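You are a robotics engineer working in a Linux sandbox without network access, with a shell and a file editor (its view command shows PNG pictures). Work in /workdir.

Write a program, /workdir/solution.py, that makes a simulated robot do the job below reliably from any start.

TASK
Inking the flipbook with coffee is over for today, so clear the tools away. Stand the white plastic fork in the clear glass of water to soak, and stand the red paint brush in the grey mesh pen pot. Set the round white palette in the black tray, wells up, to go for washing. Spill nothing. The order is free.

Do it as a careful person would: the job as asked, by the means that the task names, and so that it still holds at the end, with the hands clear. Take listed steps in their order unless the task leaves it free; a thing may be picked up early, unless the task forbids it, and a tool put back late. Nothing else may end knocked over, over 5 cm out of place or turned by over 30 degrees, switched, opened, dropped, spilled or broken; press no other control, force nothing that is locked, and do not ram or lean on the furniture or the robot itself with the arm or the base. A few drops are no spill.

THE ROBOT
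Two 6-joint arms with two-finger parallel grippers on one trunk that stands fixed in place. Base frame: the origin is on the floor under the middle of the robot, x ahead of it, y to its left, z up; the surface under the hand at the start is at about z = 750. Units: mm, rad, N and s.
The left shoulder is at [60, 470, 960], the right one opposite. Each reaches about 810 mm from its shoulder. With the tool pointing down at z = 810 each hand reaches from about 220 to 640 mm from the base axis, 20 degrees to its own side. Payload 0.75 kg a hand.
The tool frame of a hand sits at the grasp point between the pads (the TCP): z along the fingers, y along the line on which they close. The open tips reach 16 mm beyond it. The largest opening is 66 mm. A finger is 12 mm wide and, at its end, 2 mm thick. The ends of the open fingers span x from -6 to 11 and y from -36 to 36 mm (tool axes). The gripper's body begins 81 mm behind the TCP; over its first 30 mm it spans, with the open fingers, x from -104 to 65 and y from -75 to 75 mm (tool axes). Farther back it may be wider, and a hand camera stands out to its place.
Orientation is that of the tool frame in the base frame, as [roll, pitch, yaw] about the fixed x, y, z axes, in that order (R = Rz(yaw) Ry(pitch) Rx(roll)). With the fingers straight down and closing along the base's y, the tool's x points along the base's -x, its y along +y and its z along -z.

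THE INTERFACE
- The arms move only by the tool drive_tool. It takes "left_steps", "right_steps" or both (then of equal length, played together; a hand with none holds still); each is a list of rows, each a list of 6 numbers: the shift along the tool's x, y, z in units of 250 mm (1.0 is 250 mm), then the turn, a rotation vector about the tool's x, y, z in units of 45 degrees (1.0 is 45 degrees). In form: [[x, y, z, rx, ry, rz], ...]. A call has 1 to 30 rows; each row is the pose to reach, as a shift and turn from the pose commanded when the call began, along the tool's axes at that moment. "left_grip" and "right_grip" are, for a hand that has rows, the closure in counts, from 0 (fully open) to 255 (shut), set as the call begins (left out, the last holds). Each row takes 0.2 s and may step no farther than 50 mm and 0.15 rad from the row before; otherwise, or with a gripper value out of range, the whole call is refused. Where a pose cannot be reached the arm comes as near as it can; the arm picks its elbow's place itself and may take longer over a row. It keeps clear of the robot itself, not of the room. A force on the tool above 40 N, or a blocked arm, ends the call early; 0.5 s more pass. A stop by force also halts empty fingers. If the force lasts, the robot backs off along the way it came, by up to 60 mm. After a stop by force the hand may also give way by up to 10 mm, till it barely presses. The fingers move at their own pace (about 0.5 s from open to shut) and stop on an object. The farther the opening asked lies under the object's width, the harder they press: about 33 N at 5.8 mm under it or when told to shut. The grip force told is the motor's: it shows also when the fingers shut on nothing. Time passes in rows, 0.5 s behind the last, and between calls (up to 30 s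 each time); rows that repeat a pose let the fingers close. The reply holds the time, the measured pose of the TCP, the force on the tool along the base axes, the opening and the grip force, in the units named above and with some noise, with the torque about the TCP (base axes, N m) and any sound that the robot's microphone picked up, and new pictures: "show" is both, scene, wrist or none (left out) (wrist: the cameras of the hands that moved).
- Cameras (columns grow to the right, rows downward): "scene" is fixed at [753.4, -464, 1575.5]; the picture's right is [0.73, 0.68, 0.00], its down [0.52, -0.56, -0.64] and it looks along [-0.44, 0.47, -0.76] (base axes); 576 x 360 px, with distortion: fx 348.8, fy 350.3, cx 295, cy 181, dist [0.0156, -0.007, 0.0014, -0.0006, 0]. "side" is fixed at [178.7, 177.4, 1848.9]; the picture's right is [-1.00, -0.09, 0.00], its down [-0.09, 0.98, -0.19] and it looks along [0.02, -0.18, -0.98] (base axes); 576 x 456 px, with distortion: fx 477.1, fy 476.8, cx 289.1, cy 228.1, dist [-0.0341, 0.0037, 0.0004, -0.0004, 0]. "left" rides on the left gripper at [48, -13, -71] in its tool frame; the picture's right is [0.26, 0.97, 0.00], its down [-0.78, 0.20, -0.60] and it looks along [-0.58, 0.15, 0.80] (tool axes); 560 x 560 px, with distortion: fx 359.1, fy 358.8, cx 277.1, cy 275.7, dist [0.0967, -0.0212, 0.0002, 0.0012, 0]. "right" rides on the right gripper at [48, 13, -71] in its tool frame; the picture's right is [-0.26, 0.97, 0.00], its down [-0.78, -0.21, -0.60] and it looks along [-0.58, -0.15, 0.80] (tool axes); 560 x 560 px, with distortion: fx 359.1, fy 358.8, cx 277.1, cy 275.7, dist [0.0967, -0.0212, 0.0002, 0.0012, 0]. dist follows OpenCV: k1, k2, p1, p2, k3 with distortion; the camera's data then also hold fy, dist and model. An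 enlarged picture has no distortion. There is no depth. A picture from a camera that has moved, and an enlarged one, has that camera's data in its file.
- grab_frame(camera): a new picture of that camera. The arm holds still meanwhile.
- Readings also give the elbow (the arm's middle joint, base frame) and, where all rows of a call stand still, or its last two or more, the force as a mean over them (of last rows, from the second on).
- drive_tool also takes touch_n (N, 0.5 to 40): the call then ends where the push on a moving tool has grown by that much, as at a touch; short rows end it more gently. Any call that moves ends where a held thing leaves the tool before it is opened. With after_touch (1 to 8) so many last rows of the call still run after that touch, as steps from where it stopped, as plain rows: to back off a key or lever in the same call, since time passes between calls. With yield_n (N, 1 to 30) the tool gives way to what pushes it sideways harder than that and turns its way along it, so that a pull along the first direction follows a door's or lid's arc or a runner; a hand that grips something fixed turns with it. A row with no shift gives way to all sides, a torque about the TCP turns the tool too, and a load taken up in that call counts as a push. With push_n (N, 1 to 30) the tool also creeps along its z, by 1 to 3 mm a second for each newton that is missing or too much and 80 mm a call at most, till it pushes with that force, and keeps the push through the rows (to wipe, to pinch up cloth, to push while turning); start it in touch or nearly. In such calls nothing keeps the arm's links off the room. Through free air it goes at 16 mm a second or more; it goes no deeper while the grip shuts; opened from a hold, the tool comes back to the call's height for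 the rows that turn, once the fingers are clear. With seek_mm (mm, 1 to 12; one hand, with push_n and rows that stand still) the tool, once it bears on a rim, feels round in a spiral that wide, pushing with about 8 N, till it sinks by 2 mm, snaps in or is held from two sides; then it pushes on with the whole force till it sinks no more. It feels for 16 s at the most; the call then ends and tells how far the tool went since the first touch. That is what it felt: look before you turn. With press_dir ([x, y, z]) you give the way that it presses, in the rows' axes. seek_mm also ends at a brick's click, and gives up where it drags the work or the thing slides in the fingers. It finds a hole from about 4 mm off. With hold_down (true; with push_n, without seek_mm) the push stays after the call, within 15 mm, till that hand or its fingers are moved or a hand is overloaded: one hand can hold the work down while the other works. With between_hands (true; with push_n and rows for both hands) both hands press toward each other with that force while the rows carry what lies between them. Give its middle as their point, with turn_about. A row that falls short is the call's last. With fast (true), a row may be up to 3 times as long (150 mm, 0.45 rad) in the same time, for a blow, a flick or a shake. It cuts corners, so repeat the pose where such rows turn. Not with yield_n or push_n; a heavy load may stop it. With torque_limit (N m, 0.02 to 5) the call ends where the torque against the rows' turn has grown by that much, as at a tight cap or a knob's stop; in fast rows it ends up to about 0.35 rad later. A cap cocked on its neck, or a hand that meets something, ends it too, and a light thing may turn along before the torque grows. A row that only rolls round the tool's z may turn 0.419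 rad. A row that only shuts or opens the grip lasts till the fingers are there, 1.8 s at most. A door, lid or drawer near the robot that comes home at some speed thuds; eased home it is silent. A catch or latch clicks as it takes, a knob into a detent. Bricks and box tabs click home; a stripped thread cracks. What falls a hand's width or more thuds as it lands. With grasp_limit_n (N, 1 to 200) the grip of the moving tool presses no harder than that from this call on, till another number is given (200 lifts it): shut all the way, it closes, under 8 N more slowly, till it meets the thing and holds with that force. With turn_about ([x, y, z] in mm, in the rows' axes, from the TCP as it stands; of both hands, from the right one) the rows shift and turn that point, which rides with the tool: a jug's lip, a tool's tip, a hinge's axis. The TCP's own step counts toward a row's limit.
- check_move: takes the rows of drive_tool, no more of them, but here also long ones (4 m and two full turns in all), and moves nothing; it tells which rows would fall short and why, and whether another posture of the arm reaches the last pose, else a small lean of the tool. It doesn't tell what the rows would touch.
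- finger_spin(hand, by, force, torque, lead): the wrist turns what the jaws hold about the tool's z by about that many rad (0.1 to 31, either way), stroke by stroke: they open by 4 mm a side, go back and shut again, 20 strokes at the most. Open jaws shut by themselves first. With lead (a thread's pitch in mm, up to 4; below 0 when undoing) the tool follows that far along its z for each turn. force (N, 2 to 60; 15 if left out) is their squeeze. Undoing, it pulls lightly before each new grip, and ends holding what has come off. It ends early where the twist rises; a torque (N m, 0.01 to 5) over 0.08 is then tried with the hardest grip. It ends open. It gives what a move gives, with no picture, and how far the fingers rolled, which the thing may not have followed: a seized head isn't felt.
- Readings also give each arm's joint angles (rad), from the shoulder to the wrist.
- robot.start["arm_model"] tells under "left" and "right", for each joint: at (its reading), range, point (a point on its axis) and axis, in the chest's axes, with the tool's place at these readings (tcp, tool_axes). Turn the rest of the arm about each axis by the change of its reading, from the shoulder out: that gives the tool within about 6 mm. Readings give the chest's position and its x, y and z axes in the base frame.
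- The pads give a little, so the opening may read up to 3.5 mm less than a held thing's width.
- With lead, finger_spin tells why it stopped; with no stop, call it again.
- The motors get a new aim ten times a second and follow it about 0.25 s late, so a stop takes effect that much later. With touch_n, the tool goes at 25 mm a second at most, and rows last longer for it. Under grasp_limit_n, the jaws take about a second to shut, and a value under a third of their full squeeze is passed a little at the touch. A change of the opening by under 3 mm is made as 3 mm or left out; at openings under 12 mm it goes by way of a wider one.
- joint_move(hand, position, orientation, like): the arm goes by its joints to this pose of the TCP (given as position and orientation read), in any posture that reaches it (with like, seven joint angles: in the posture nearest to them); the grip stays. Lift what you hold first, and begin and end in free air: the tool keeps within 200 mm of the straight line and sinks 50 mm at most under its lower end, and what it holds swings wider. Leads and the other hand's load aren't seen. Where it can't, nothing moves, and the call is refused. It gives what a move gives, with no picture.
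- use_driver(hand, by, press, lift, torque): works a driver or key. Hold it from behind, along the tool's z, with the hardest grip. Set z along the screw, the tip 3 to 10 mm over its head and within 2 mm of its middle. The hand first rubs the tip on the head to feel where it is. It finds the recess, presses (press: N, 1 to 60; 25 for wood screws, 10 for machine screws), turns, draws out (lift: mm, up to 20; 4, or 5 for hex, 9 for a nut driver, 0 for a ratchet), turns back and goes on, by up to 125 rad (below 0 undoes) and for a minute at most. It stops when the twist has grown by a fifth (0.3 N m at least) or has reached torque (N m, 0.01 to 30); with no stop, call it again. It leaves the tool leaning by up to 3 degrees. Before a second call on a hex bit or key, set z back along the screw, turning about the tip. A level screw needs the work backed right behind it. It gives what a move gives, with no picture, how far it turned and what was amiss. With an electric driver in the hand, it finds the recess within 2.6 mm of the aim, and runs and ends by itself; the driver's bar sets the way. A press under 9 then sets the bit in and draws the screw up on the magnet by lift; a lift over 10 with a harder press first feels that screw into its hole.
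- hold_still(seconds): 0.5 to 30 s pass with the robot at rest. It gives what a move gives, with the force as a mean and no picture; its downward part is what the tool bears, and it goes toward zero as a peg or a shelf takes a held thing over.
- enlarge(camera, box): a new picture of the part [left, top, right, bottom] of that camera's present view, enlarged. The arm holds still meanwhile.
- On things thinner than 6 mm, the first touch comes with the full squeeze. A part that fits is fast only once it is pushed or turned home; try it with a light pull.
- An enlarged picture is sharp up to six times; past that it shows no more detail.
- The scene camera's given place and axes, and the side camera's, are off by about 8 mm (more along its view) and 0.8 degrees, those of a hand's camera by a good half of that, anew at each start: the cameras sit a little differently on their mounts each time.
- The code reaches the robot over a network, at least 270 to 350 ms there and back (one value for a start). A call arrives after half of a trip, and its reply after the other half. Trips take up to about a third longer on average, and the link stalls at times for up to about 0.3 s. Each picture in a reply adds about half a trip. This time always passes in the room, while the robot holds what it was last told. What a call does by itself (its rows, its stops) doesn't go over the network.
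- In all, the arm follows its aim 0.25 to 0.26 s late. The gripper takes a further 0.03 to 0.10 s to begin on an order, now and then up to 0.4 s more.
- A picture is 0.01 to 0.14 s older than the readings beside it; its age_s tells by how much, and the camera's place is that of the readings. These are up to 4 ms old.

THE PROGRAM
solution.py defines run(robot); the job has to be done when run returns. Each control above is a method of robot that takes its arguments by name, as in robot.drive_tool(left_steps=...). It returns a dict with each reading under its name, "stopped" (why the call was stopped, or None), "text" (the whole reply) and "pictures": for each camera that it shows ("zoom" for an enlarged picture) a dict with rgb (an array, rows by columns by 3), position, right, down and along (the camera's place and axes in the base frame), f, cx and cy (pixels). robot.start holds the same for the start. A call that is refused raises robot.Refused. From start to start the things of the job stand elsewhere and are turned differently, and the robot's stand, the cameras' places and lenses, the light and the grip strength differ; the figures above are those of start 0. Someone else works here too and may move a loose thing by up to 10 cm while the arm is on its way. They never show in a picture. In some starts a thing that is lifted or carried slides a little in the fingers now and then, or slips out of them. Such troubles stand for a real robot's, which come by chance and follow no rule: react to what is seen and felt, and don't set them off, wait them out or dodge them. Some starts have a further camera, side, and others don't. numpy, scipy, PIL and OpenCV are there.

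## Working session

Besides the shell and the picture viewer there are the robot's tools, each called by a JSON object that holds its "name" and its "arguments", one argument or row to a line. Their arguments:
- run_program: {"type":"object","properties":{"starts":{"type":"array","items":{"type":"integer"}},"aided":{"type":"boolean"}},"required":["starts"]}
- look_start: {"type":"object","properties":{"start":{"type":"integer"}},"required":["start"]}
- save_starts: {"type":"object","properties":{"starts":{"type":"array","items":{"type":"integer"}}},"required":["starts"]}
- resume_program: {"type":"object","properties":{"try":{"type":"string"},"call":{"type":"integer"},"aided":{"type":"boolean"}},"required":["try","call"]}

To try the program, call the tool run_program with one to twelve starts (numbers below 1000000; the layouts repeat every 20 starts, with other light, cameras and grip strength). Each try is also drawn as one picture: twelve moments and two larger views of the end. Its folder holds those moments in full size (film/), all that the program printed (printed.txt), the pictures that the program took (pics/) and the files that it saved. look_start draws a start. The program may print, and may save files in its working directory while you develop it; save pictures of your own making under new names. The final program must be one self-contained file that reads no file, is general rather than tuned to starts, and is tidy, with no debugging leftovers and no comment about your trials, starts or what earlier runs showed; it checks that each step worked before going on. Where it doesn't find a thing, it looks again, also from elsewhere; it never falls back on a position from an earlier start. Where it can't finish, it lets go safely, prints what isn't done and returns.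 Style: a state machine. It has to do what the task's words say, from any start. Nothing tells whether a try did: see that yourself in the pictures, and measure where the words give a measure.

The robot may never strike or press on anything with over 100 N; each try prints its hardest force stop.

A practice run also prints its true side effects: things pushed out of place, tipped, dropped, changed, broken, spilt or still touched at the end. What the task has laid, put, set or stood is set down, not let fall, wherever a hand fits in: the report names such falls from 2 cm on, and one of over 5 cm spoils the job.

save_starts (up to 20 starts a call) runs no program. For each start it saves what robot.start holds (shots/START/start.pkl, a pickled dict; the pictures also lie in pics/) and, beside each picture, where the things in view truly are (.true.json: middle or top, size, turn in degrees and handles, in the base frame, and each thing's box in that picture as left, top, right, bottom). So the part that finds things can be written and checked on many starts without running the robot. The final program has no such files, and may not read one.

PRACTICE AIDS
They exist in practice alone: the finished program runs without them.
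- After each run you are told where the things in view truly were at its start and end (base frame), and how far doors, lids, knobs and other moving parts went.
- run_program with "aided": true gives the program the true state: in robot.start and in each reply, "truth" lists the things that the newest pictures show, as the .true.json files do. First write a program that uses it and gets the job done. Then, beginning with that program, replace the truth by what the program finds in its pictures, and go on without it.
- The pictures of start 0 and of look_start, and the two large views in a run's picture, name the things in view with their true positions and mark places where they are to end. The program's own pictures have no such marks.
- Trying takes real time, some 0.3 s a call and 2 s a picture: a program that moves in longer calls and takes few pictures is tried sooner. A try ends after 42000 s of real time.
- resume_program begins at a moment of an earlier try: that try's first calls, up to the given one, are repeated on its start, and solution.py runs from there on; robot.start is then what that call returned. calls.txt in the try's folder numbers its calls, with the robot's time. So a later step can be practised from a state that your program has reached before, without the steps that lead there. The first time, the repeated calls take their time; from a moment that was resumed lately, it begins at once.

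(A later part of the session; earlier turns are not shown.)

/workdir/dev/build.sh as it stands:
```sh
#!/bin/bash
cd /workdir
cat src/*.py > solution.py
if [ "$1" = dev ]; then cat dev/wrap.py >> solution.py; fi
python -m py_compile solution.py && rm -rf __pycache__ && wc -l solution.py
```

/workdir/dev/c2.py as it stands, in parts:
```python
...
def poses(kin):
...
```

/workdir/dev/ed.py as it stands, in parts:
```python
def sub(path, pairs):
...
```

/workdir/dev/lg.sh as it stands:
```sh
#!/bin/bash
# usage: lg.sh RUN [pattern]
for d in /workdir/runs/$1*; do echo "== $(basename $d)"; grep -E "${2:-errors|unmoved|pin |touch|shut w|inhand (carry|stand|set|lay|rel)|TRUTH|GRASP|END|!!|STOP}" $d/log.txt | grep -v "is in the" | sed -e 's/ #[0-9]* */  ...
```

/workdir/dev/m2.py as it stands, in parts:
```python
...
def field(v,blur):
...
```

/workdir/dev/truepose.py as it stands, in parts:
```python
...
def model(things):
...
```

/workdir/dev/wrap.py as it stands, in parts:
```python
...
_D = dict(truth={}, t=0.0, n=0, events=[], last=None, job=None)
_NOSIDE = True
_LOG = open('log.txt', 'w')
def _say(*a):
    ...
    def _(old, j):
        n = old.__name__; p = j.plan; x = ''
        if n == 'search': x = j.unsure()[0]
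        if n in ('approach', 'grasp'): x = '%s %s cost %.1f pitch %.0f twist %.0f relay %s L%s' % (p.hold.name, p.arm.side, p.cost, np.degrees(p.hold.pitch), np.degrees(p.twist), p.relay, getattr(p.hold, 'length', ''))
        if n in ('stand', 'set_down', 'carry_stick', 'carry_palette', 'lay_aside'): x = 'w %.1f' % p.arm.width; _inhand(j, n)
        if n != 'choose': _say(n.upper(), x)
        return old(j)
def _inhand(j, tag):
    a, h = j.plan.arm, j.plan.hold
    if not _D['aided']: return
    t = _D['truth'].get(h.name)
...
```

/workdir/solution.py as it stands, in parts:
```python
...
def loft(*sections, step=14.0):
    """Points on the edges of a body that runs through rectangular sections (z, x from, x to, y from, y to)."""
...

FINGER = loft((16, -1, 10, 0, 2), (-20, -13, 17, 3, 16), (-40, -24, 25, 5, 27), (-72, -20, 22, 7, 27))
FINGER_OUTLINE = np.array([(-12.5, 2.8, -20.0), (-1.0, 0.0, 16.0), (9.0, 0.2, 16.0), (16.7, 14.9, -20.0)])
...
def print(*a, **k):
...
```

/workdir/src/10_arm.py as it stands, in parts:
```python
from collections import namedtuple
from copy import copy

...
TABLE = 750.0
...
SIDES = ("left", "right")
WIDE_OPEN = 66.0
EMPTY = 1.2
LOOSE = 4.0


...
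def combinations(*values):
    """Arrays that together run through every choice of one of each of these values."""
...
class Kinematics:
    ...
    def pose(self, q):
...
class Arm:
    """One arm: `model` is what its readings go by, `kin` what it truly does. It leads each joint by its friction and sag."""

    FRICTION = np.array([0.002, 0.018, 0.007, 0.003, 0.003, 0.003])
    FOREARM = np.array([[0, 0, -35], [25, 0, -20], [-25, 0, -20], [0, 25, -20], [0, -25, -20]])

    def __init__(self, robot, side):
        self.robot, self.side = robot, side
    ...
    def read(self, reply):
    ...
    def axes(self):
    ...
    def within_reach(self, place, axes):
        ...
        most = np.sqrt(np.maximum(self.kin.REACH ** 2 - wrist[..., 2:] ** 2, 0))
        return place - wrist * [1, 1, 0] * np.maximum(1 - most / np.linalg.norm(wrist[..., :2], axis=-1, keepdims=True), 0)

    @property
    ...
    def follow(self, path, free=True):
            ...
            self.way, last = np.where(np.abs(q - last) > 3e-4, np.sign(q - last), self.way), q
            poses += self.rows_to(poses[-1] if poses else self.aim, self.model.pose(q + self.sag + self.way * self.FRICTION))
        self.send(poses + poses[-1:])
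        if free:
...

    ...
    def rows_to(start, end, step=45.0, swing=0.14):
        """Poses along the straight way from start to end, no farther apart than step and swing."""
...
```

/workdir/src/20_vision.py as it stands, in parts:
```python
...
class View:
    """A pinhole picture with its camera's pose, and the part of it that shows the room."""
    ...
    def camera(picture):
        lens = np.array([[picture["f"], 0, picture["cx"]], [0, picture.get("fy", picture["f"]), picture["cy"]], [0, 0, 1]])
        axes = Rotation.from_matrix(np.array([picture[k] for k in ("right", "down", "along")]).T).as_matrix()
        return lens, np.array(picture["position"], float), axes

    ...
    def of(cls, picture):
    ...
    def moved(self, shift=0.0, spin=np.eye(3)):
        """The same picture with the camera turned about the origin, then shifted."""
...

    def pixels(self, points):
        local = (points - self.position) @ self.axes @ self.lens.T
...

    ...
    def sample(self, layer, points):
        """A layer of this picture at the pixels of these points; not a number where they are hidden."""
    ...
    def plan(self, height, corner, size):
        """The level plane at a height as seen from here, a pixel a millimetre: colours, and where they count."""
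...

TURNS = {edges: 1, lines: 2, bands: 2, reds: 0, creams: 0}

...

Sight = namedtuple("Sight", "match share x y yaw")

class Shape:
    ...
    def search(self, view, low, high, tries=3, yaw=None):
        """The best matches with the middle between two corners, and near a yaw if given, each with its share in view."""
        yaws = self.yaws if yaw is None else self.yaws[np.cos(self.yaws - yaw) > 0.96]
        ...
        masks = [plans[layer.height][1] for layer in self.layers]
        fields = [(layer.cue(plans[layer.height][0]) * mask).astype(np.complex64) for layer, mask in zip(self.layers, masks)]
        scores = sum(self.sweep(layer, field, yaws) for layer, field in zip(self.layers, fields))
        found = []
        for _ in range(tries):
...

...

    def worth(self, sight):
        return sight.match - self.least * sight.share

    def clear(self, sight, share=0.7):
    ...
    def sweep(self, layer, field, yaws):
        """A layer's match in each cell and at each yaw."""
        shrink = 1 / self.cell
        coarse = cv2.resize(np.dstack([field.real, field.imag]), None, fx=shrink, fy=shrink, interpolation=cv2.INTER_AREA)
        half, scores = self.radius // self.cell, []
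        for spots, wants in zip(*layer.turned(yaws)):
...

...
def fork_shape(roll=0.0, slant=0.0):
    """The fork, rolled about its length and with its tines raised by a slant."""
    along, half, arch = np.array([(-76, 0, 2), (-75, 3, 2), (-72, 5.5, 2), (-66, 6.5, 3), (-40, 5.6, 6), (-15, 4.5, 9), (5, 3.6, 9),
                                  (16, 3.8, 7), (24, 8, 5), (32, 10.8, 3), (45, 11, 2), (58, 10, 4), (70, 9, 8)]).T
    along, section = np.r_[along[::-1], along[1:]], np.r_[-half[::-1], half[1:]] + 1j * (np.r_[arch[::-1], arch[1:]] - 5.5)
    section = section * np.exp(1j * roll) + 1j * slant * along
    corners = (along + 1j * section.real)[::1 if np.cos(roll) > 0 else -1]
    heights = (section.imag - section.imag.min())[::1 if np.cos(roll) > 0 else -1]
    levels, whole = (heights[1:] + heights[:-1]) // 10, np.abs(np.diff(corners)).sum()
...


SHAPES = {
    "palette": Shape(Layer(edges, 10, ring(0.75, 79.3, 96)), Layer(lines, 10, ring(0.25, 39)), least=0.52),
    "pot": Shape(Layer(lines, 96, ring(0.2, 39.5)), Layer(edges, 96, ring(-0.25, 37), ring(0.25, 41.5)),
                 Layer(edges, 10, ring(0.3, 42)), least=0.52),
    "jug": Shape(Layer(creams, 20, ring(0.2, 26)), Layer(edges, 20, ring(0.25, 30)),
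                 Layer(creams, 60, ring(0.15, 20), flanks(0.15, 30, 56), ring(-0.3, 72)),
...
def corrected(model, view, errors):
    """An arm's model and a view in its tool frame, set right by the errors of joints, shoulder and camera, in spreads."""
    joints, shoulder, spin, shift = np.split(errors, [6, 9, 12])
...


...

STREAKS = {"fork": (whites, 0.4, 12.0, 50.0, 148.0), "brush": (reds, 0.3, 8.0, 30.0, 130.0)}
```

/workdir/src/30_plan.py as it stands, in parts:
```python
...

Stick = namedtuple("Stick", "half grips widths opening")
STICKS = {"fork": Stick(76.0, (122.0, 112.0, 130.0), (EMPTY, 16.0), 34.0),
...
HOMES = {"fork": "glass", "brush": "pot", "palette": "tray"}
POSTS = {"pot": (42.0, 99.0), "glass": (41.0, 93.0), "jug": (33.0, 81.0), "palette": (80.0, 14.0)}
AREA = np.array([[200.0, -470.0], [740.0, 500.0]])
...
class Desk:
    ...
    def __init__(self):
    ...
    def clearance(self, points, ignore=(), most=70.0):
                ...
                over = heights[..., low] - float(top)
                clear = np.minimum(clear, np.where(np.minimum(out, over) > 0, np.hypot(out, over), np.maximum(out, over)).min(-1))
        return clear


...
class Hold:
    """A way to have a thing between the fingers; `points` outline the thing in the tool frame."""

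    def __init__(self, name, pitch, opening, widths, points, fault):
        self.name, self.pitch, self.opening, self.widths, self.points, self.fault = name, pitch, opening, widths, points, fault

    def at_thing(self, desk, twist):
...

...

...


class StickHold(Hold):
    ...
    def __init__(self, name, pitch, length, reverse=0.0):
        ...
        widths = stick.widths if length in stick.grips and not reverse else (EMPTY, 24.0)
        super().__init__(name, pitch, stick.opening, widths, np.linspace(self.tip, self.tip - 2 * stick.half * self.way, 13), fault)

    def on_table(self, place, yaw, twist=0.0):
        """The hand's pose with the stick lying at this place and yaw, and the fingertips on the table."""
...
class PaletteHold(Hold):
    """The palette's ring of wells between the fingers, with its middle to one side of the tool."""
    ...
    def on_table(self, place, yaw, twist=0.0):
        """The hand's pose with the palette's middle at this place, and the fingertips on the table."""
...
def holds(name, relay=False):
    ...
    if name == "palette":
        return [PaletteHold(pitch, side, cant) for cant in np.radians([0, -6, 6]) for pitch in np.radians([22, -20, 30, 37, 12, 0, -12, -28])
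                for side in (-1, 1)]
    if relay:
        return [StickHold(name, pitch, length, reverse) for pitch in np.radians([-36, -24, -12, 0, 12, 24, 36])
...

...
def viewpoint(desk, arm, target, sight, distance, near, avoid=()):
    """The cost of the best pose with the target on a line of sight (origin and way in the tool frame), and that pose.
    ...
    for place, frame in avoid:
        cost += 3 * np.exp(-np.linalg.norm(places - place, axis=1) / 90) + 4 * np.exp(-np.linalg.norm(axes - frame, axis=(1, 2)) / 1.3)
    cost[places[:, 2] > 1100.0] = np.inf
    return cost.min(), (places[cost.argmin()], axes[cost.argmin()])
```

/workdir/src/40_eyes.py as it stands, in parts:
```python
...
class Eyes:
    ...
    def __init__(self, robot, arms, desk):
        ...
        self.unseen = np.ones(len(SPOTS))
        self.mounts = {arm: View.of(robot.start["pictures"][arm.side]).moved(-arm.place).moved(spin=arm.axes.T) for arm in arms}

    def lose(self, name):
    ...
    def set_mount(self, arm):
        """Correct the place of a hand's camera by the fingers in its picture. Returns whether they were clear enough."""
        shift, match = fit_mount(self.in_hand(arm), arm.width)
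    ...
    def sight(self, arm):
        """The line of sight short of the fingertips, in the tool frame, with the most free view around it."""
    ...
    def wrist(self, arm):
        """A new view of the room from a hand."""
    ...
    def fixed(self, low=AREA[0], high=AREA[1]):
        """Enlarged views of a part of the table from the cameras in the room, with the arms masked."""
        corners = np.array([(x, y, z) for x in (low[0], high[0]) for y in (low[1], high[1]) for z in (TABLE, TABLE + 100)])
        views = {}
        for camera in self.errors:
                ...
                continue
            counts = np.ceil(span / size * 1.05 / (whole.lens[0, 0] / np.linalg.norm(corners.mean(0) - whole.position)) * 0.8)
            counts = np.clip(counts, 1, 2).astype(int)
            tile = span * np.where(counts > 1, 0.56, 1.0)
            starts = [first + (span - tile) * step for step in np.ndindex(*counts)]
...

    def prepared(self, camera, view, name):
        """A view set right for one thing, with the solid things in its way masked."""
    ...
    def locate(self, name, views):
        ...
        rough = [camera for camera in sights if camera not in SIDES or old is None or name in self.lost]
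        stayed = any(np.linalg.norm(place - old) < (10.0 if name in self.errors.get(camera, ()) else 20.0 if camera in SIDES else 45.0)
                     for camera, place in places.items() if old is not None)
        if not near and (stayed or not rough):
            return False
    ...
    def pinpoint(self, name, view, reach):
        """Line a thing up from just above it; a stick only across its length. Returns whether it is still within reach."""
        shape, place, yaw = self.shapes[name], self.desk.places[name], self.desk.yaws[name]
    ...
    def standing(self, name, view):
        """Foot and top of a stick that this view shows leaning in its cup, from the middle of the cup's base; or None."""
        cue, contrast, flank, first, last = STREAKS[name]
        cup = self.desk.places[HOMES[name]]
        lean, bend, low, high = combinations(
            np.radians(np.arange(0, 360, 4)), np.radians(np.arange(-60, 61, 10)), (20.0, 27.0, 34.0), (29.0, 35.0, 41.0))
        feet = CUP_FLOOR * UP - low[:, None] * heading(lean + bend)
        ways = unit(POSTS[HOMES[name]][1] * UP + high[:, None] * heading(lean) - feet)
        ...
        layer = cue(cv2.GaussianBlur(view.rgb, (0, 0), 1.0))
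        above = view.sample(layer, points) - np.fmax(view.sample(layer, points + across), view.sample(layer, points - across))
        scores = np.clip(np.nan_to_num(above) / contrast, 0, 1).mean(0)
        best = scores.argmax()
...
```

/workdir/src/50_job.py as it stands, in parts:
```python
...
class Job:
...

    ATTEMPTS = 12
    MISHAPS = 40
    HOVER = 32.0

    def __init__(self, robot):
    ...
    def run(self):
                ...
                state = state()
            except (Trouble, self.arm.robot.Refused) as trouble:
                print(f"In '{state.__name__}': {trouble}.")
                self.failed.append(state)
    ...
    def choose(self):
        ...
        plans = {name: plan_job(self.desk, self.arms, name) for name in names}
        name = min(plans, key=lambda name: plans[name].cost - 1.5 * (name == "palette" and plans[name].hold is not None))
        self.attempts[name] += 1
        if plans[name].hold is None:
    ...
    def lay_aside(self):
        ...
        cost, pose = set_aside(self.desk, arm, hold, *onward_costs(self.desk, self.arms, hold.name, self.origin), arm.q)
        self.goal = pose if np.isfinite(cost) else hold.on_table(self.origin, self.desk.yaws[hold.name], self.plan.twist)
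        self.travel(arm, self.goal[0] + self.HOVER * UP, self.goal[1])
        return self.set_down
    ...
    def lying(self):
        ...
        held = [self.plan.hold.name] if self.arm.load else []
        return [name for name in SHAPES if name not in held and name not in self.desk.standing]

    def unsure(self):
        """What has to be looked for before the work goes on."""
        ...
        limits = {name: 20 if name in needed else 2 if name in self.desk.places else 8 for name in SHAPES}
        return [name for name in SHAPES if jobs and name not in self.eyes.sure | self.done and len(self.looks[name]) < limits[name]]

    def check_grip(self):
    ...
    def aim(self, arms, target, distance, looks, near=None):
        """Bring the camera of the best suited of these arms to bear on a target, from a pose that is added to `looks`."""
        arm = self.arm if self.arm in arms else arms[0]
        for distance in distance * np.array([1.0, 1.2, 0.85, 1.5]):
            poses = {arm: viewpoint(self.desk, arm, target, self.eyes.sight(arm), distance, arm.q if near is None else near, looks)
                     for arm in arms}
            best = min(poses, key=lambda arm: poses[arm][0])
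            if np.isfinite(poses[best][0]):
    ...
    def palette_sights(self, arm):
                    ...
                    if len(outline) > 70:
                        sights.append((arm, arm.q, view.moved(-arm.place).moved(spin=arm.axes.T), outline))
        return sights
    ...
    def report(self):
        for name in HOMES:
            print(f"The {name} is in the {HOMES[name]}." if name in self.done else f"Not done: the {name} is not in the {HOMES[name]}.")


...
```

```bash
cd /workdir && cp solution.py dev/sol_023.py && dev/lg.sh 023 "touch|STOP|TRUTH|!! In|END" 150
```

```text
== 023_start65
 241.8 touch dz 1.6 xy [ 3.3 -2. ] F [-10.1 5. 9.3]
 276.0 touch dz -0.0 xy [ 1.9 -0.1] F [ 4.4 0.5 13.2]
 317.3 touch dz 0.7 xy [ 1.2 -0.5] F [-6. 3.8 17.3]
 346.9 touch dz 5.2 xy [ 1.5 -0.5] F [ 1.1 2.1 10. ]
 406.3 touch dz 2.3 xy [0.6 0.2] F [-14.8 -15.7 10.9]
 414.9 STOP stopped in row 9 (right hand): the held thing left the tool None [464.4, -98.0, 932.6] [-2. -1.2 -0.5] w 0.0
 414.9 !! In 'carry_stick': the right arm stopped: stopped in row 9 (right hand): the held thing left the tool.
 473.4 touch dz -0.8 xy [ 1.1 -1.4] F [-16.3 20.3 9.7]
 507.4 touch dz None xy [ 1.1 -0.5] F [-0.6 -1.8 8.6]
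 538.8 END pics 44 cpu 44
== 023_start73
 270.5 touch dz 1.0 xy [1.9 0.8] F [-4.6 -4.1 16.3]
 312.1 touch dz None xy [ 1.5 -0.2] F [-9.4 -5.2 7.2]
 367.8 touch dz -0.4 xy [ 0.8 -0.5] F [ 6.1 -8.1 12.1]
 401.4 touch dz None xy [-0.8 -0.5] F [-8.6 10.6 6.1]
 462.6 touch dz 1.5 xy [2.3 1.9] F [-7.8 -7.9 8.3]
 488.5 touch dz -0.7 xy [-0. 1.5] F [-12.3 -11.2 8.3]
 538.3 TRUTH palette [443.0, -19.0, 757.0] @536 -> [486.0, -65.0, 757.0] yaw -22.0 tilt 0
 538.3 !! In 'approach': the palette is not under the hand.
 576.9 touch dz 0.5 xy [ 1.2 -1.2] F [-15.4 15.5 8.6]
 609.6 touch dz -1.7 xy [ 2.7 -1.7] F [-7.9 6.2 13.9]
 654.7 END pics 50 cpu 50
== 023_start74
 248.7 touch dz 1.6 xy [1.7 0.4] F [ 1.7 -2.4 18. ]
 283.2 touch dz 2.3 xy [0.2 1. ] F [-3.5 -2.6 8.6]
 324.2 touch dz 3.9 xy [1.7 0.9] F [-16.4 -13.8 8.3]
 345.9 touch dz 1.1 xy [0.8 1.3] F [-2.8 -3.8 11.8]
 401.4 touch dz 1.9 xy [ 2.3 -2.8] F [-0.4 -0.3 10.6]
 434.2 touch dz 0.2 xy [ 3.2 -2.2] F [-5.2 3.6 20.7]
 509.1 touch dz 0.9 xy [-0.5 -0.2] F [-5.1 -1.8 13.3]
 547.8 touch dz None xy [-0.6 -0.5] F [1.2 1.7 5.3]
 599.6 END pics 46 cpu 51
== 023_start85
 271.1 touch dz 2.2 xy [ 2.7 -0.6] F [ 0.4 -0.8 8. ]
 283.2 STOP stopped in row 18 (left hand): the held thing left the tool None [549.5, 244.0, 872.6] [ 1.7 -1.2 0.6] w 0.0
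 283.2 !! In 'carry_palette': the left arm stopped: stopped in row 18 (left hand): the held thing left the tool.
 331.5 touch dz 2.2 xy [ 1.9 -0.9] F [15. -8.2 10.4]
 364.4 touch dz 1.9 xy [ 4.3 -0.3] F [-14.6 1.9 15.1]
 409.3 touch dz 1.3 xy [ 2.2 -0.9] F [ 0.2 0.4 15.6]
 441.0 touch dz None xy [2.7 0.5] F [-3.6 15.1 10.7]
 500.0 touch dz 1.7 xy [ 1.3 -0.3] F [ 7.3 6.5 15. ]
 532.7 touch dz 6.0 xy [1.2 2. ] F [-5. -6.6 9.3]
 538.1 TRUTH brush [232.0, -17.0, 846.0] @536 -> [269.0, -48.0, 831.0] yaw 129.0 tilt 124
 582.8 END pics 47 cpu 47
== 023_start92
 302.6 touch dz 0.7 xy [1.4 0. ] F [ 7.3 1.6 15.9]
 336.8 touch dz 3.4 xy [0.6 0.2] F [-0.3 0.5 8.8]
 389.1 touch dz 1.0 xy [ 1.6 -0.1] F [ 1.7 0.6 19.2]
 423.5 touch dz None xy [-0.2 0.4] F [2.8 1.2 6.9]
 462.5 TRUTH palette [605.0, -53.0, 757.0] @460 -> [560.0, -81.0, 757.0] yaw 20.0 tilt 0
 463.7 !! In 'approach': the palette is not under the hand.
 518.9 touch dz 2.8 xy [0.9 1.3] F [-3.7 -1.8 9.4]
 544.6 touch dz 1.1 xy [0.8 1.2] F [-1.7 -1.6 9.7]
 597.8 touch dz 3.1 xy [ 1.2 -1.6] F [-15. 18.4 6.7]
 605.5 STOP stopped in row 5 (left hand): the held thing left the tool None [410.5, -2.2, 848.1] [-0.3 1.2 -0.3] w 0.0
 605.5 !! In 'carry_palette': the left arm stopped: stopped in row 5 (left hand): the held thing left the tool.
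 634.4 touch dz 2.2 xy [ 2.8 -2.2] F [ 13.1 -14.8 11.4]
 666.7 touch dz 1.1 xy [ 4.3 -3.4] F [-1.3 2.1 20. ]
 714.4 END pics 57 cpu 56
== 023_start94
 252.7 touch dz 0.6 xy [1.2 1. ] F [ 0.4 -1.7 13.7]
 286.1 touch dz None xy [-0.5 2.4] F [2.5 1.9 9.4]
 316.6 TRUTH palette [573.0, -37.0, 757.0] @315 -> [537.0, -8.0, 757.0] yaw -97.0 tilt 0
 317.8 !! In 'approach': the palette is not under the hand.
 368.6 touch dz 3.1 xy [ 2.5 -2.1] F [-19.5 16.1 7.3]
 403.0 touch dz 0.9 xy [ 1. -2.2] F [-8.6 6. 15.6]
 459.8 touch dz 0.1 xy [0.7 0.6] F [-13.8 -10.4 13.5]
 492.0 touch dz None xy [0.2 0.1] F [1.2 1. 5.7]
 538.3 END pics 43 cpu 46
```

```bash
cd /workdir && sed -n '/^ 271.1/,/^ 380/p' runs/023_start85/log.txt | cut -c1-190 | head -50; echo; ls runs/023_start85; cat runs/023_start85/printed.txt
```

```text
 271.1 #77    touch dz 2.2 xy [ 2.7 -0.6] F [ 0.4 -0.8  8. ]
 274.1 #79    shut w 41.9
 274.1 #79    inhand shut palette true-model [ 2.  -0.7  0.9] tilt 0  yaw 82.0 age 0
 276.2 #80    inhand carry_palette palette true-model [ 1.9 -0.2  0.6] tilt 0  yaw 82.0 age 0
 276.2 #80 CARRY_PALETTE w 41.9
 283.2 #82    STOP stopped in row 18 (left hand): the held thing left the tool; the commanded pose is now the measured one None [549.5, 244.0, 872.6] [ 1.7 -1.2  0.6] w 0.0
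 283.2 #82 !! In 'carry_palette': the left arm stopped: stopped in row 18 (left hand): the held thing left the tool; the commanded pose is now the measured one.
 283.2 #82 RECOVER 
 285.2 #83 SEARCH palette
 290.2 #85    see le gla(-3,-1)* for(-2,-1/-1)* pal(-1,-2)* unsure  cpu 2.7
 290.2 #85 APPROACH palette left cost 0.8 pitch 0 twist 70 relay False L
 307.5 #88    see le pal(-2,-1)* unsure  cpu 3.0
 315.9 #91    pin True [0. 2.] pal(-2,1)
 322.0 #96    pin True [1. 3.] pal(-1,4)
 322.0 #96 GRASP palette left cost 0.8 pitch 0 twist 70 relay False L
 331.5 #103    touch dz 2.2 xy [ 1.9 -0.9] F [15.  -8.2 10.4]
 334.4 #105    shut w 42.4
 334.4 #105    inhand shut palette true-model [ 0.  -2.2  0.5] tilt 0  yaw 118.0 age 0
 336.6 #106    inhand carry_palette palette true-model [-0.1 -2.3  0.7] tilt 1  yaw 118.0 age 0
 336.6 #106 CARRY_PALETTE w 42.4
 351.2 #114    unmoved tray True tra(0,2) [('scene', array([1., 1.]))]
 351.2 #114    inhand set_down palette true-model [ 0.8 -2.1 -4.9] tilt 3  yaw 150.0 age 0
 351.2 #114 SET_DOWN w 41.5
 364.4 #121    touch dz 1.9 xy [ 4.3 -0.3] F [-14.6   1.9  15.1]
 369.6 #124 CHECK 
 372.8 #126    see le pal(-2,1)* unsure  cpu 1.6
 372.8 #126 APPROACH fork left cost 1.5 pitch 4 twist 0 relay False L122.0
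 386.8 #129    see le for(-2,2/0)* unsure  cpu 2.1
 394.7 #132    pin True [-0.6 -0.2] for(-3,2/0)
 399.6 #136    pin True [0. 0.] for(-3,2/0)
 399.6 #136 GRASP fork left cost 1.5 pitch 4 twist 0 relay False L122.0
 409.3 #143    touch dz 1.3 xy [ 2.2 -0.9] F [ 0.2  0.4 15.6]
 412.3 #145    shut w 11.2
 412.3 #145    inhand shut fork true-model [ 3.3 -2.1  1.1] tilt 0 model 0 yaw 110.0 age 0
 414.7 #146    inhand carry_stick fork true-model [ 3.  -2.   1.4] tilt 0 model 0 yaw 110.0 age 0
 414.7 #146 CARRY_STICK w 11.2
 427.9 #151    unmoved glass True gla(-3,-1) [('scene', array([0., 2.]))]
 427.9 #151    inhand stand fork true-model [ 1.  -2.2  1.2] tilt 72 model 72 yaw 39.0 age 0
 427.9 #151 STAND w 11.2
 431.8 #153    unmoved glass True gla(-3,-1) []
 441.0 #160    touch dz None xy [2.7 0.5] F [-3.6 15.1 10.7]
 442.2 #161    inhand release fork true-model [-0.3 -5.3  1.4] tilt 71 model 72 yaw 39.0 age 0
 446.4 #163 CHECK 
 453.8 #167    see le pot(-3,3)* gla(-3,1)* unsure  cpu 1.9
 453.8 #167    standing fork [356.6 189.6 819.7] ([354.0, 185.0, 820.0], 51)
 453.8 #167 APPROACH brush right cost 1.8 pitch 4 twist 0 relay False L124.0
 475.9 #172    see ri bru(1,-1/0)* unsure  cpu 1.5
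 482.8 #175    pin True [-1.2 -0.7] bru(-0,-2/1)
 489.0 #180    pin True [-0.4 -0.2] bru(-1,-2/1)
 489.0 #180 GRASP brush right cost 1.8 pitch 4 twist 0 relay False L124.0

calls.txt
events.pkl
film
film.png
log.txt
pics
printed.txt
solution.py
In 'carry_palette': the left arm stopped: stopped in row 18 (left hand): the held thing left the tool; the commanded pose is now the measured one.
The fork is in the glass.
The brush is in the pot.
The palette is in the tray.
```

```bash
cd /workdir && sed -n '/^ 500.0/,$p' runs/023_start85/log.txt | cut -c1-190 | head -30; grep -h "left the tool" runs/02[0-3]*/log.txt | grep STOP | cut -c1-160
```

```text
 500.0 #188    touch dz 1.7 xy [ 1.3 -0.3] F [ 7.3  6.5 15. ]
 503.0 #190    shut w 6.1
 503.0 #190    inhand shut brush true-model [ 0.2  2.6 -2.7] tilt 0 model 0 yaw -62.0 age 0
 505.2 #191    inhand carry_stick brush true-model [ 0.1  2.8 -2.7] tilt 1 model 0 yaw -62.0 age 0
 505.2 #191 CARRY_STICK w 6.1
 519.8 #198    unmoved pot True pot(-3,3) []
 519.8 #198    inhand stand brush true-model [-8.6  8.7 -6. ] tilt 91 model 72 yaw 124.0 age 0
 519.8 #198 STAND w 6.0
 524.2 #201    unmoved pot True pot(-3,3) []
 532.7 #207    touch dz 6.0 xy [1.2 2. ] F [-5.  -6.6  9.3]
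 533.9 #208    inhand release brush true-model [-7.8  9.9 -5.1] tilt 91 model 72 yaw 102.0 age 0
 538.1 #210    TRUTH brush [232.0, -17.0, 846.0] @536 -> [269.0, -48.0, 831.0] yaw 129.0 tilt 124
 538.1 #210 CHECK 
 544.8 #213    see ri pot(-1,-2)* unsure  cpu 1.4
 544.8 #213    standing brush [268.3 -53.  836.9] ([269.0, -48.0, 831.0], 124)
 544.8 #213 REVIEW 
 565.2 #218    see le pal(0,2)* unsure  cpu 1.4
 565.2 #218 REVIEW 
 571.9 #220    see le gla(-3,1)* unsure  cpu 1.2
 571.9 #220    standing fork [354.3 187.7 821.8] ([354.0, 185.0, 820.0], 51)
 571.9 #220 FINISH 
 582.8 #222 !! The fork is in the glass.
 582.8 #222 !! The brush is in the pot.
 582.8 #222 !! The palette is in the tray.
 582.8 #222 END pics 47 cpu 47
 281.7 #77    STOP stopped in row 7 (right hand): the held thing left the tool; the commanded pose is now the measured one None [529.4, -43.0, 789.7] [-10.8  -9
 441.4 #152    STOP stopped in row 13 (right hand): the held thing left the tool; the commanded pose is now the measured one None [321.5, -115.6, 899.2] [-1.   
 637.9 #212    STOP stopped in row 1 (right hand): the held thing left the tool; the commanded pose is now the measured one None [527.7, -41.3, 784.4] [-0.6 -1.
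 657.0 #201    STOP stopped in row 4 (right hand): the held thing left the tool; the commanded pose is now the measured one None [547.4, -5.9, 844.5] [11.7  9.9
 414.9 #156    STOP stopped in row 9 (right hand): the held thing left the tool; the commanded pose is now the measured one None [464.4, -98.0, 932.6] [-2.  -1.
 283.2 #82    STOP stopped in row 18 (left hand): the held thing left the tool; the commanded pose is now the measured one None [549.5, 244.0, 872.6] [ 1.7 -1.2
 605.5 #222    STOP stopped in row 5 (left hand): the held thing left the tool; the commanded pose is now the measured one None [410.5, -2.2, 848.1] [-0.3  1.2 
```

```bash
cd /workdir && cat dev/ed.py; awk 'length>120{c++} END{print c" lines >120"}' <(cat src/*.py); awk 'length>120{print FILENAME":"FNR": "length}' src/*.py | tr '\n' ' '; python -c "import pyflakes" 2>&1; python -c "import pycodestyle" 2>&1; for f in runs/0{19,20,21,22,23}*/log.txt; do awk -v f=$f '/shut w/{t=$1} /GRASP/{n=$4} /left the tool/&&/STOP/{print f, n, $1-t}' $f; done; grep -c "shut w" runs/0{19,20,21,22,23}*/log.txt | awk -F: '{s+=$2} END{print s" grasps"}'; grep -h "GRASP palette" runs/0{19,20,21,22,23}*/log.txt | wc -l
```

```text
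def sub(path, pairs):
    s=open(path).read()
    for a,b in pairs:
        assert s.count(a)==1,(path,a,s.count(a))
        s=s.replace(a,b)
    open(path,'w').write(s)
def between(path,a,b,new):
    s=open(path).read();i=s.index(a);j=s.index(b,i) if b else len(s)
    open(path,'w').write(s[:i]+new+s[j:])
30 lines >120
src/10_arm.py:123: 125 src/10_arm.py:158: 123 src/10_arm.py:193: 125 src/20_vision.py:13: 123 src/20_vision.py:176: 121 src/20_vision.py:184: 125 src/20_vision.py:212: 122 src/20_vision.py:252: 132 src/20_vision.py:254: 123 src/20_vision.py:320: 122 src/30_plan.py:67: 130 src/30_plan.py:90: 127 src/30_plan.py:124: 132 src/30_plan.py:205: 141 src/30_plan.py:301: 135 src/40_eyes.py:15: 128 src/40_eyes.py:31: 121 src/40_eyes.py:61: 123 src/40_eyes.py:70: 126 src/40_eyes.py:145: 135 src/40_eyes.py:194: 123 src/40_eyes.py:208: 122 src/40_eyes.py:212: 121 src/40_eyes.py:218: 126 src/50_job.py:76: 121 src/50_job.py:194: 121 src/50_job.py:260: 132 src/50_job.py:290: 122 src/50_job.py:293: 131 src/50_job.py:348: 136 Traceback (most recent call last):
  File "<string>", line 1, in <module>
    import pyflakes
ModuleNotFoundError: No module named 'pyflakes'
Traceback (most recent call last):
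  File "<string>", line 1, in <module>
    import pycodestyle
ModuleNotFoundError: No module named 'pycodestyle'
runs/019_start0/log.txt palette 6.4
runs/019_start4/log.txt fork 6.7
runs/019_start4/log.txt palette 2.9
runs/019_start7/log.txt palette 5.6
runs/020_start41/log.txt palette 3.1
runs/020_start41/log.txt fork 22.3
runs/020_start53/log.txt palette 22.5
runs/022_start73/log.txt palette 5
runs/023_start65/log.txt brush 5.4
runs/023_start85/log.txt palette 9.1
runs/023_start92/log.txt palette 4.6
148 grasps
66
```

```bash
cd /workdir && cat > dev/e24.py <<'EOF'
import sys; sys.path.insert(0,'dev')
from ed import *
sub('src/10_arm.py',[
('from collections import namedtuple\n','''"""Clear the inking tools away: the fork into the glass, the brush into the pen pot, the palette into the tray.

Things are found by matching their outlines in the pictures, roughly from the room's cameras and then closely from a
hand's. Each is taken so that the same hold serves to put it away, or else is first laid where that is possible. The
state machine (class Job, at the end) checks each step by sight or feel, and looks again where one has failed.

Lengths are in mm and angles in rad, in the robot's base frame unless it says otherwise.
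"""
from collections import namedtuple
'''),
('''WIDE_OPEN = 66.0
EMPTY = 1.2
LOOSE = 4.0
''','''WIDE_OPEN = 66.0
EMPTY = 1.2  # fingers that shut farther than this hold nothing
LOOSE = 4.0  # a stick that is pinched thinner than this may swing between the pads
'''),
('''    """One arm: `model` is what its readings go by, `kin` what it truly does. It leads each joint by its friction and sag."""
''','''    """One arm: `model` is what its readings go by, `kin` what it truly does.

    Its commands lead each joint by that joint's friction and sag.
    """
'''),
('''        return place - wrist * [1, 1, 0] * np.maximum(1 - most / np.linalg.norm(wrist[..., :2], axis=-1, keepdims=True), 0)
''','''        excess = np.maximum(1 - most / np.linalg.norm(wrist[..., :2], axis=-1, keepdims=True), 0)
        return place - excess * wrist * [1, 1, 0]
'''),
('''            poses += self.rows_to(poses[-1] if poses else self.aim, self.model.pose(q + self.sag + self.way * self.FRICTION))
''','''            led = self.model.pose(q + self.sag + self.way * self.FRICTION)
            poses += self.rows_to(poses[-1] if poses else self.aim, led)
'''),
('''FINGER = loft(''','''# The hand in its tool frame; a finger's y counts from the face of its pad.
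FINGER = loft('''),
])
sub('src/20_vision.py',[
('''        lens = np.array([[picture["f"], 0, picture["cx"]], [0, picture.get("fy", picture["f"]), picture["cy"]], [0, 0, 1]])
''','''        """Lens matrix, position and axes of a picture's camera."""
        fx, fy = picture["f"], picture.get("fy", picture["f"])
        lens = np.array([[fx, 0, picture["cx"]], [0, fy, picture["cy"]], [0, 0, 1]])
'''),
('''TURNS = {edges''','''# How many times a cue's value turns round when the picture turns once.
TURNS = {edges'''),
('''Sight = namedtuple("Sight", "match share x y yaw")''','''# A shape's match at a place, and the share of the shape that is in view there.
Sight = namedtuple("Sight", "match share x y yaw")'''),
('''        """The best matches with the middle between two corners, and near a yaw if given, each with its share in view."""''',
'''        """The best matches with the middle between two corners, and near a yaw if one is given."""'''),
('''        fields = [(layer.cue(plans[layer.height][0]) * mask).astype(np.complex64) for layer, mask in zip(self.layers, masks)]
''','''        fields = [(layer.cue(plans[layer.height][0]) * mask).astype(np.complex64)
                  for layer, mask in zip(self.layers, masks)]
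'''),
('''    def worth(self, sight):
''','''    def worth(self, sight):
        """How much a match speaks for the thing, or against it if below zero."""
'''),
('''        shrink = 1 / self.cell
        coarse = cv2.resize(np.dstack([field.real, field.imag]), None, fx=shrink, fy=shrink, interpolation=cv2.INTER_AREA)
''','''        shrink, fine = 1 / self.cell, np.dstack([field.real, field.imag])
        coarse = cv2.resize(fine, None, fx=shrink, fy=shrink, interpolation=cv2.INTER_AREA)
'''),
('''    along, half, arch = np.array([(-76, 0, 2), (-75, 3, 2), (-72, 5.5, 2), (-66, 6.5, 3), (-40, 5.6, 6), (-15, 4.5, 9), (5, 3.6, 9),
                                  (16, 3.8, 7), (24, 8, 5), (32, 10.8, 3), (45, 11, 2), (58, 10, 4), (70, 9, 8)]).T
    along, section = np.r_[along[::-1], along[1:]], np.r_[-half[::-1], half[1:]] + 1j * (np.r_[arch[::-1], arch[1:]] - 5.5)
''','''    along, half, arch = np.array([
        (-76, 0, 2), (-75, 3, 2), (-72, 5.5, 2), (-66, 6.5, 3), (-40, 5.6, 6), (-15, 4.5, 9), (5, 3.6, 9),
        (16, 3.8, 7), (24, 8, 5), (32, 10.8, 3), (45, 11, 2), (58, 10, 4), (70, 9, 8)]).T
    along = np.r_[along[::-1], along[1:]]
    section = np.r_[-half[::-1], half[1:]] + 1j * (np.r_[arch[::-1], arch[1:]] - 5.5)
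'''),
('''    """An arm's model and a view in its tool frame, set right by the errors of joints, shoulder and camera, in spreads."""''',
'''    """An arm's model and its camera's view, set right by the errors of joints, shoulder and camera.

    The view is in the tool frame; each error is in units of its usual spread.
    """'''),
('''STREAKS = {''','''# A stick in its cup: its cue, the contrast to the flanks, their distance, and the stretch of it that shows.
STREAKS = {'''),
])
sub('src/30_plan.py',[
('''Stick = namedtuple(''','''# Half the length; where to grip, from the lower end; the widths that a good grip reads; how far to open.
Stick = namedtuple('''),
('''POSTS = {''','''# Radius and height of the round things.
POSTS = {'''),
('''                clear = np.minimum(clear, np.where(np.minimum(out, over) > 0, np.hypot(out, over), np.maximum(out, over)).min(-1))
''','''                gaps = np.where(np.minimum(out, over) > 0, np.hypot(out, over), np.maximum(out, over))
                clear = np.minimum(clear, gaps.min(-1))
'''),
('''        self.name, self.pitch, self.opening, self.widths, self.points, self.fault = name, pitch, opening, widths, points, fault
''','''        self.name, self.pitch, self.points, self.fault = name, pitch, points, fault
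        self.opening, self.widths = opening, widths
'''),
('''    """A way to have a thing between the fingers; `points` outline the thing in the tool frame."""''',
'''    """A way to have a thing between the fingers; `points` outline it in the tool frame, `fault` is the hold's cost."""'''),
('''        super().__init__(name, pitch, stick.opening, widths, np.linspace(self.tip, self.tip - 2 * stick.half * self.way, 13), fault)
''','''        points = np.linspace(self.tip, self.tip - 2 * stick.half * self.way, 13)
        super().__init__(name, pitch, stick.opening, widths, points, fault)
'''),
('''        return [PaletteHold(pitch, side, cant) for cant in np.radians([0, -6, 6]) for pitch in np.radians([22, -20, 30, 37, 12, 0, -12, -28])
                for side in (-1, 1)]
''','''        return [PaletteHold(pitch, side, cant) for cant in np.radians([0, -6, 6])
                for pitch in np.radians([22, -20, 30, 37, 12, 0, -12, -28]) for side in (-1, 1)]
'''),
('''        cost += 3 * np.exp(-np.linalg.norm(places - place, axis=1) / 90) + 4 * np.exp(-np.linalg.norm(axes - frame, axis=(1, 2)) / 1.3)
''','''        cost += 3 * np.exp(-np.linalg.norm(places - place, axis=1) / 90)
        cost += 4 * np.exp(-np.linalg.norm(axes - frame, axis=(1, 2)) / 1.3)
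'''),
])
sub('src/40_eyes.py',[
('''        self.mounts = {arm: View.of(robot.start["pictures"][arm.side]).moved(-arm.place).moved(spin=arm.axes.T) for arm in arms}
''','''        self.mounts = {arm: View.of(robot.start["pictures"][arm.side]).seen_from(arm) for arm in arms}
'''),
('''        """Correct the place of a hand's camera by the fingers in its picture. Returns whether they were clear enough."""''',
'''        """Correct the place of a hand's camera by the fingers in its picture. Returns whether they showed clearly."""'''),
('''        corners = np.array([(x, y, z) for x in (low[0], high[0]) for y in (low[1], high[1]) for z in (TABLE, TABLE + 100)])
''','''        corners = np.column_stack(combinations((low[0], high[0]), (low[1], high[1]), (TABLE, TABLE + 100)))
'''),
('''            counts = np.ceil(span / size * 1.05 / (whole.lens[0, 0] / np.linalg.norm(corners.mean(0) - whole.position)) * 0.8)
            counts = np.clip(counts, 1, 2).astype(int)
''','''            pixel = np.linalg.norm(corners.mean(0) - whole.position) / whole.lens[0, 0]
            counts = np.clip(np.ceil(0.84 * pixel * span / size), 1, 2).astype(int)
'''),
('''        stayed = any(np.linalg.norm(place - old) < (10.0 if name in self.errors.get(camera, ()) else 20.0 if camera in SIDES else 45.0)
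                     for camera, place in places.items() if old is not None)
''','''        stayed = old is not None and any(np.linalg.norm(place - old) < self.tolerance(camera, name)
                                         for camera, place in places.items())
'''),
('''    def prepared(self''','''    def tolerance(self, camera, name):
        """By how much a camera may still misplace a thing that is far from it."""
        return 20.0 if camera in SIDES else 10.0 if name in self.errors[camera] else 45.0

    def prepared(self'''),
('''        """Line a thing up from just above it; a stick only across its length. Returns whether it is still within reach."""''',
'''        """Line a thing up from just above it, a stick only across its length. Returns whether it is within reach."""'''),
('''        """Foot and top of a stick that this view shows leaning in its cup, from the middle of the cup's base; or None."""''',
'''        """Foot and top of a stick that this view shows in its cup, from the middle of the cup's base; or None."""'''),
('''        lean, bend, low, high = combinations(
            np.radians(np.arange(0, 360, 4)), np.radians(np.arange(-60, 61, 10)), (20.0, 27.0, 34.0), (29.0, 35.0, 41.0))
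''','''        lean, bend, low, high = combinations(np.radians(np.arange(0, 360, 4)), np.radians(np.arange(-60, 61, 10)),
                                             (20.0, 27.0, 34.0), (29.0, 35.0, 41.0))
'''),
('''        above = view.sample(layer, points) - np.fmax(view.sample(layer, points + across), view.sample(layer, points - across))
''','''        beside = np.fmax(view.sample(layer, points + across), view.sample(layer, points - across))
        above = view.sample(layer, points) - beside
'''),
])
sub('src/20_vision.py',[
('''    def pixels(self, points):''','''    def seen_from(self, arm):
        """The same view in a hand's tool frame."""
        return self.moved(-arm.place).moved(spin=arm.axes.T)

    def pixels(self, points):'''),
])
sub('src/50_job.py',[
('''    ATTEMPTS = 12
    MISHAPS = 40
    HOVER = 32.0
''','''    ATTEMPTS = 12  # for each thing
    MISHAPS = 40  # in all
    HOVER = 32.0  # the height from which the hand feels its way down
'''),
('''            except (Trouble, self.arm.robot.Refused) as trouble:
''','''            except Exception as trouble:  # whatever it was, the hand has to be made safe
'''),
('''        name = min(plans, key=lambda name: plans[name].cost - 1.5 * (name == "palette" and plans[name].hold is not None))
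''','''        name = min(plans, key=lambda name: plans[name].cost - 1.5 * isinstance(plans[name].hold, PaletteHold))
'''),
('''        self.goal = pose if np.isfinite(cost) else hold.on_table(self.origin, self.desk.yaws[hold.name], self.plan.twist)
''','''        back = hold.on_table(self.origin, self.desk.yaws[hold.name], self.plan.twist)
        self.goal = pose if np.isfinite(cost) else back
'''),
('''        return [name for name in SHAPES if jobs and name not in self.eyes.sure | self.done and len(self.looks[name]) < limits[name]]
''','''        return [name for name in SHAPES
                if jobs and name not in self.eyes.sure | self.done and len(self.looks[name]) < limits[name]]
'''),
('''        """Bring the camera of the best suited of these arms to bear on a target, from a pose that is added to `looks`."""''',
'''        """Bring the camera of the best suited of these arms to bear on a target; its pose is added to `looks`."""'''),
('''            poses = {arm: viewpoint(self.desk, arm, target, self.eyes.sight(arm), distance, arm.q if near is None else near, looks)
                     for arm in arms}
''','''            poses = {arm: viewpoint(self.desk, arm, target, self.eyes.sight(arm), distance,
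                                    arm.q if near is None else near, looks) for arm in arms}
'''),
('view.moved(-arm.place).moved(spin=arm.axes.T), outline','view.seen_from(arm), outline'),
('''        for name in HOMES:
            print(f"The {name} is in the {HOMES[name]}." if name in self.done else f"Not done: the {name} is not in the {HOMES[name]}.")
''','''        for name, home in HOMES.items():
            if name in self.done:
                print(f"The {name} is in the {home}.")
            else:
                print(f"Not done: the {name} is not in the {home}.")
'''),
])
EOF
python dev/e24.py && dev/build.sh && awk 'length>120{print FILENAME":"FNR": "length}' src/*.py
cat > dev/unused.py <<'EOF'
import ast,re,collections
s=open('/workdir/solution.py').read(); t=ast.parse(s)
defs=[]
for n in ast.walk(t):
    if isinstance(n,(ast.FunctionDef,ast.ClassDef)): defs.append(n.name)
    elif isinstance(n,ast.Name) and isinstance(n.ctx,ast.Store): defs.append(n.id)
    elif isinstance(n,ast.Attribute) and isinstance(n.ctx,ast.Store): defs.append(n.attr)
    elif isinstance(n,ast.arg): defs.append(n.arg)
used=collections.Counter()
for n in ast.walk(t):
    if isinstance(n,ast.Name) and isinstance(n.ctx,ast.Load): used[n.id]+=1
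    elif isinstance(n,ast.Attribute) and isinstance(n.ctx,ast.Load): used[n.attr]+=1
print(sorted({d for d in defs if not used[d]}))
for f in ast.walk(t):
    if isinstance(f,ast.FunctionDef):
        st={n.id for n in ast.walk(f) if isinstance(n,ast.Name) and isinstance(n.ctx,ast.Store)}|{a.arg for a in f.args.args}
        ld={n.id for n in ast.walk(f) if isinstance(n,ast.Name) and isinstance(n.ctx,ast.Load)}
        if st-ld-{'_','self','cls'}: print(f.name,st-ld)
EOF
python dev/unused.py
```

```text
['_', '__getattr__']Traceback (most recent call last):
  File "/workdir/dev/e24.py", line 3, in <module>
    sub('src/10_arm.py',[
    ~~~^^^^^^^^^^^^^^^^^^
    ('from collections import namedtuple\n','''"""Clear the inking tools away: the fork into the glass, the brush into the pen pot, the palette into the tray.
    ^^^^^^^^^^^^^^^^^^^^^^^^^^^^^^^^^^^^^^^^^^^^^^^^^^^^^^^^^^^^^^^^^^^^^^^^^^^^^^^^^^^^^^^^^^^^^^^^^^^^^^^^^^^^^^^^^^^^^^^^^^^^^^^^^^^^^^^^^^^^^^^^^^^^^^^^^^
    ...<31 lines>...
    FINGER = loft('''),
    ^^^^^^^^^^^^^^^^^^^
    ])
    ^^
  File "/workdir/dev/ed.py", line 4, in sub
    assert s.count(a)==1,(path,a,s.count(a))
           ^^^^^^^^^^^^^
AssertionError: ('src/10_arm.py', 'FINGER = loft(', 0)
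```

```bash
cd /workdir && grep -n "loft" src/*.py | cut -c1-120 | cat -A | cut -c1-140; ls -la src; grep -n "FINGER = loft" dev/e24.py | cat -A | cut -c1-140
```

```text
src/15_hand.py:3:def loft(*sections, step=14.0):$
src/15_hand.py:13:FINGER = loft((16, -1, 10, 0, 2), (-20, -13, 17, 3, 16), (-40, -24, 25, 5, 27), (-72, -20, 22, 7, 27))$
src/15_hand.py:15:CAMERA = loft((-70, 43, 60, 4, 25), (-82, 41, 66, 2, 27), (-94, 25, 62, 4, 25), step=26)$
src/15_hand.py:16:PALM = (loft((-78, -21, 21, -75, 75), (-108, -23, 23, -75, 75), step=19),$
src/15_hand.py:17:        loft((-100, -106, -72, -22, 22), (-145, -108, -30, -22, 22), step=26),$
src/15_hand.py:18:        loft((-106, -40, 35, -35, 35), (-230, -40, 35, -35, 35), step=40))$
total 92
drwxr-xr-x 2 agent agent  4096 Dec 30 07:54 .
drwxr-xr-x 8 agent agent  4096 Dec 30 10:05 ..
-rw-r--r-- 1 agent agent 10489 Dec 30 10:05 10_arm.py
-rw-r--r-- 1 agent agent  1618 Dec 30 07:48 15_hand.py
-rw-r--r-- 1 agent agent 18211 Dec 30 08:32 20_vision.py
-rw-r--r-- 1 agent agent 15964 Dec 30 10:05 30_plan.py
-rw-r--r-- 1 agent agent 12469 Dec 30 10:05 40_eyes.py
-rw-r--r-- 1 agent agent 16308 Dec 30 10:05 50_job.py
35:('''FINGER = loft(''','''# The hand in its tool frame; a finger's y counts from the face of its pad.$
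36:FINGER = loft('''),$
```

```bash
cd /workdir && python - <<'EOF'
s=open('dev/e24.py').read()
s=s.replace("('''FINGER = loft(''','''# The hand","])\nsub('src/15_hand.py',[\n('''FINGER = loft(''','''# The hand")
open('dev/e24.py','w').write(s)
EOF
python dev/e24.py && dev/build.sh && awk 'length>120{print FILENAME":"FNR": "length}' src/*.py; python dev/unused.py; head -22 solution.py
```

```text
1541 solution.py
['_']
"""Clear the inking tools away: the fork into the glass, the brush into the pen pot, the palette into the tray.

Things are found by matching their outlines in the pictures, roughly from the room's cameras and then closely from a
hand's. Each is taken so that the same hold serves to put it away, or else is first laid where that is possible. The
state machine (class Job, at the end) checks each step by sight or feel, and looks again where one has failed.

Lengths are in mm and angles in rad, in the robot's base frame unless it says otherwise.
"""
from collections import namedtuple
from copy import copy

import cv2
import numpy as np
from scipy.optimize import least_squares
from scipy.spatial.transform import Rotation

TABLE = 750.0
UP = np.array([0.0, 0.0, 1.0])
SIDES = ("left", "right")
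WIDE_OPEN = 66.0
EMPTY = 1.2  # fingers that shut farther than this hold nothing
LOOSE = 4.0  # a stick that is pinched thinner than this may swing between the pads
```

```bash
cd /workdir && python - <<'EOF'
import sys; sys.path.insert(0,'dev')
from ed import *
sub('dev/wrap.py',[('_NOSIDE = True','_NOSIDE = False'),
("""        if n != 'choose': _say(n.upper(), x)
        return old(j)
""","""        if n != 'choose': _say(n.upper(), x)
        try: return old(j)
        except Trouble: raise
        except Exception: _say('!! BUG', traceback.format_exc()[-900:]); raise
""")])
EOF
dev/build.sh dev
```

```text
1656 solution.py
```

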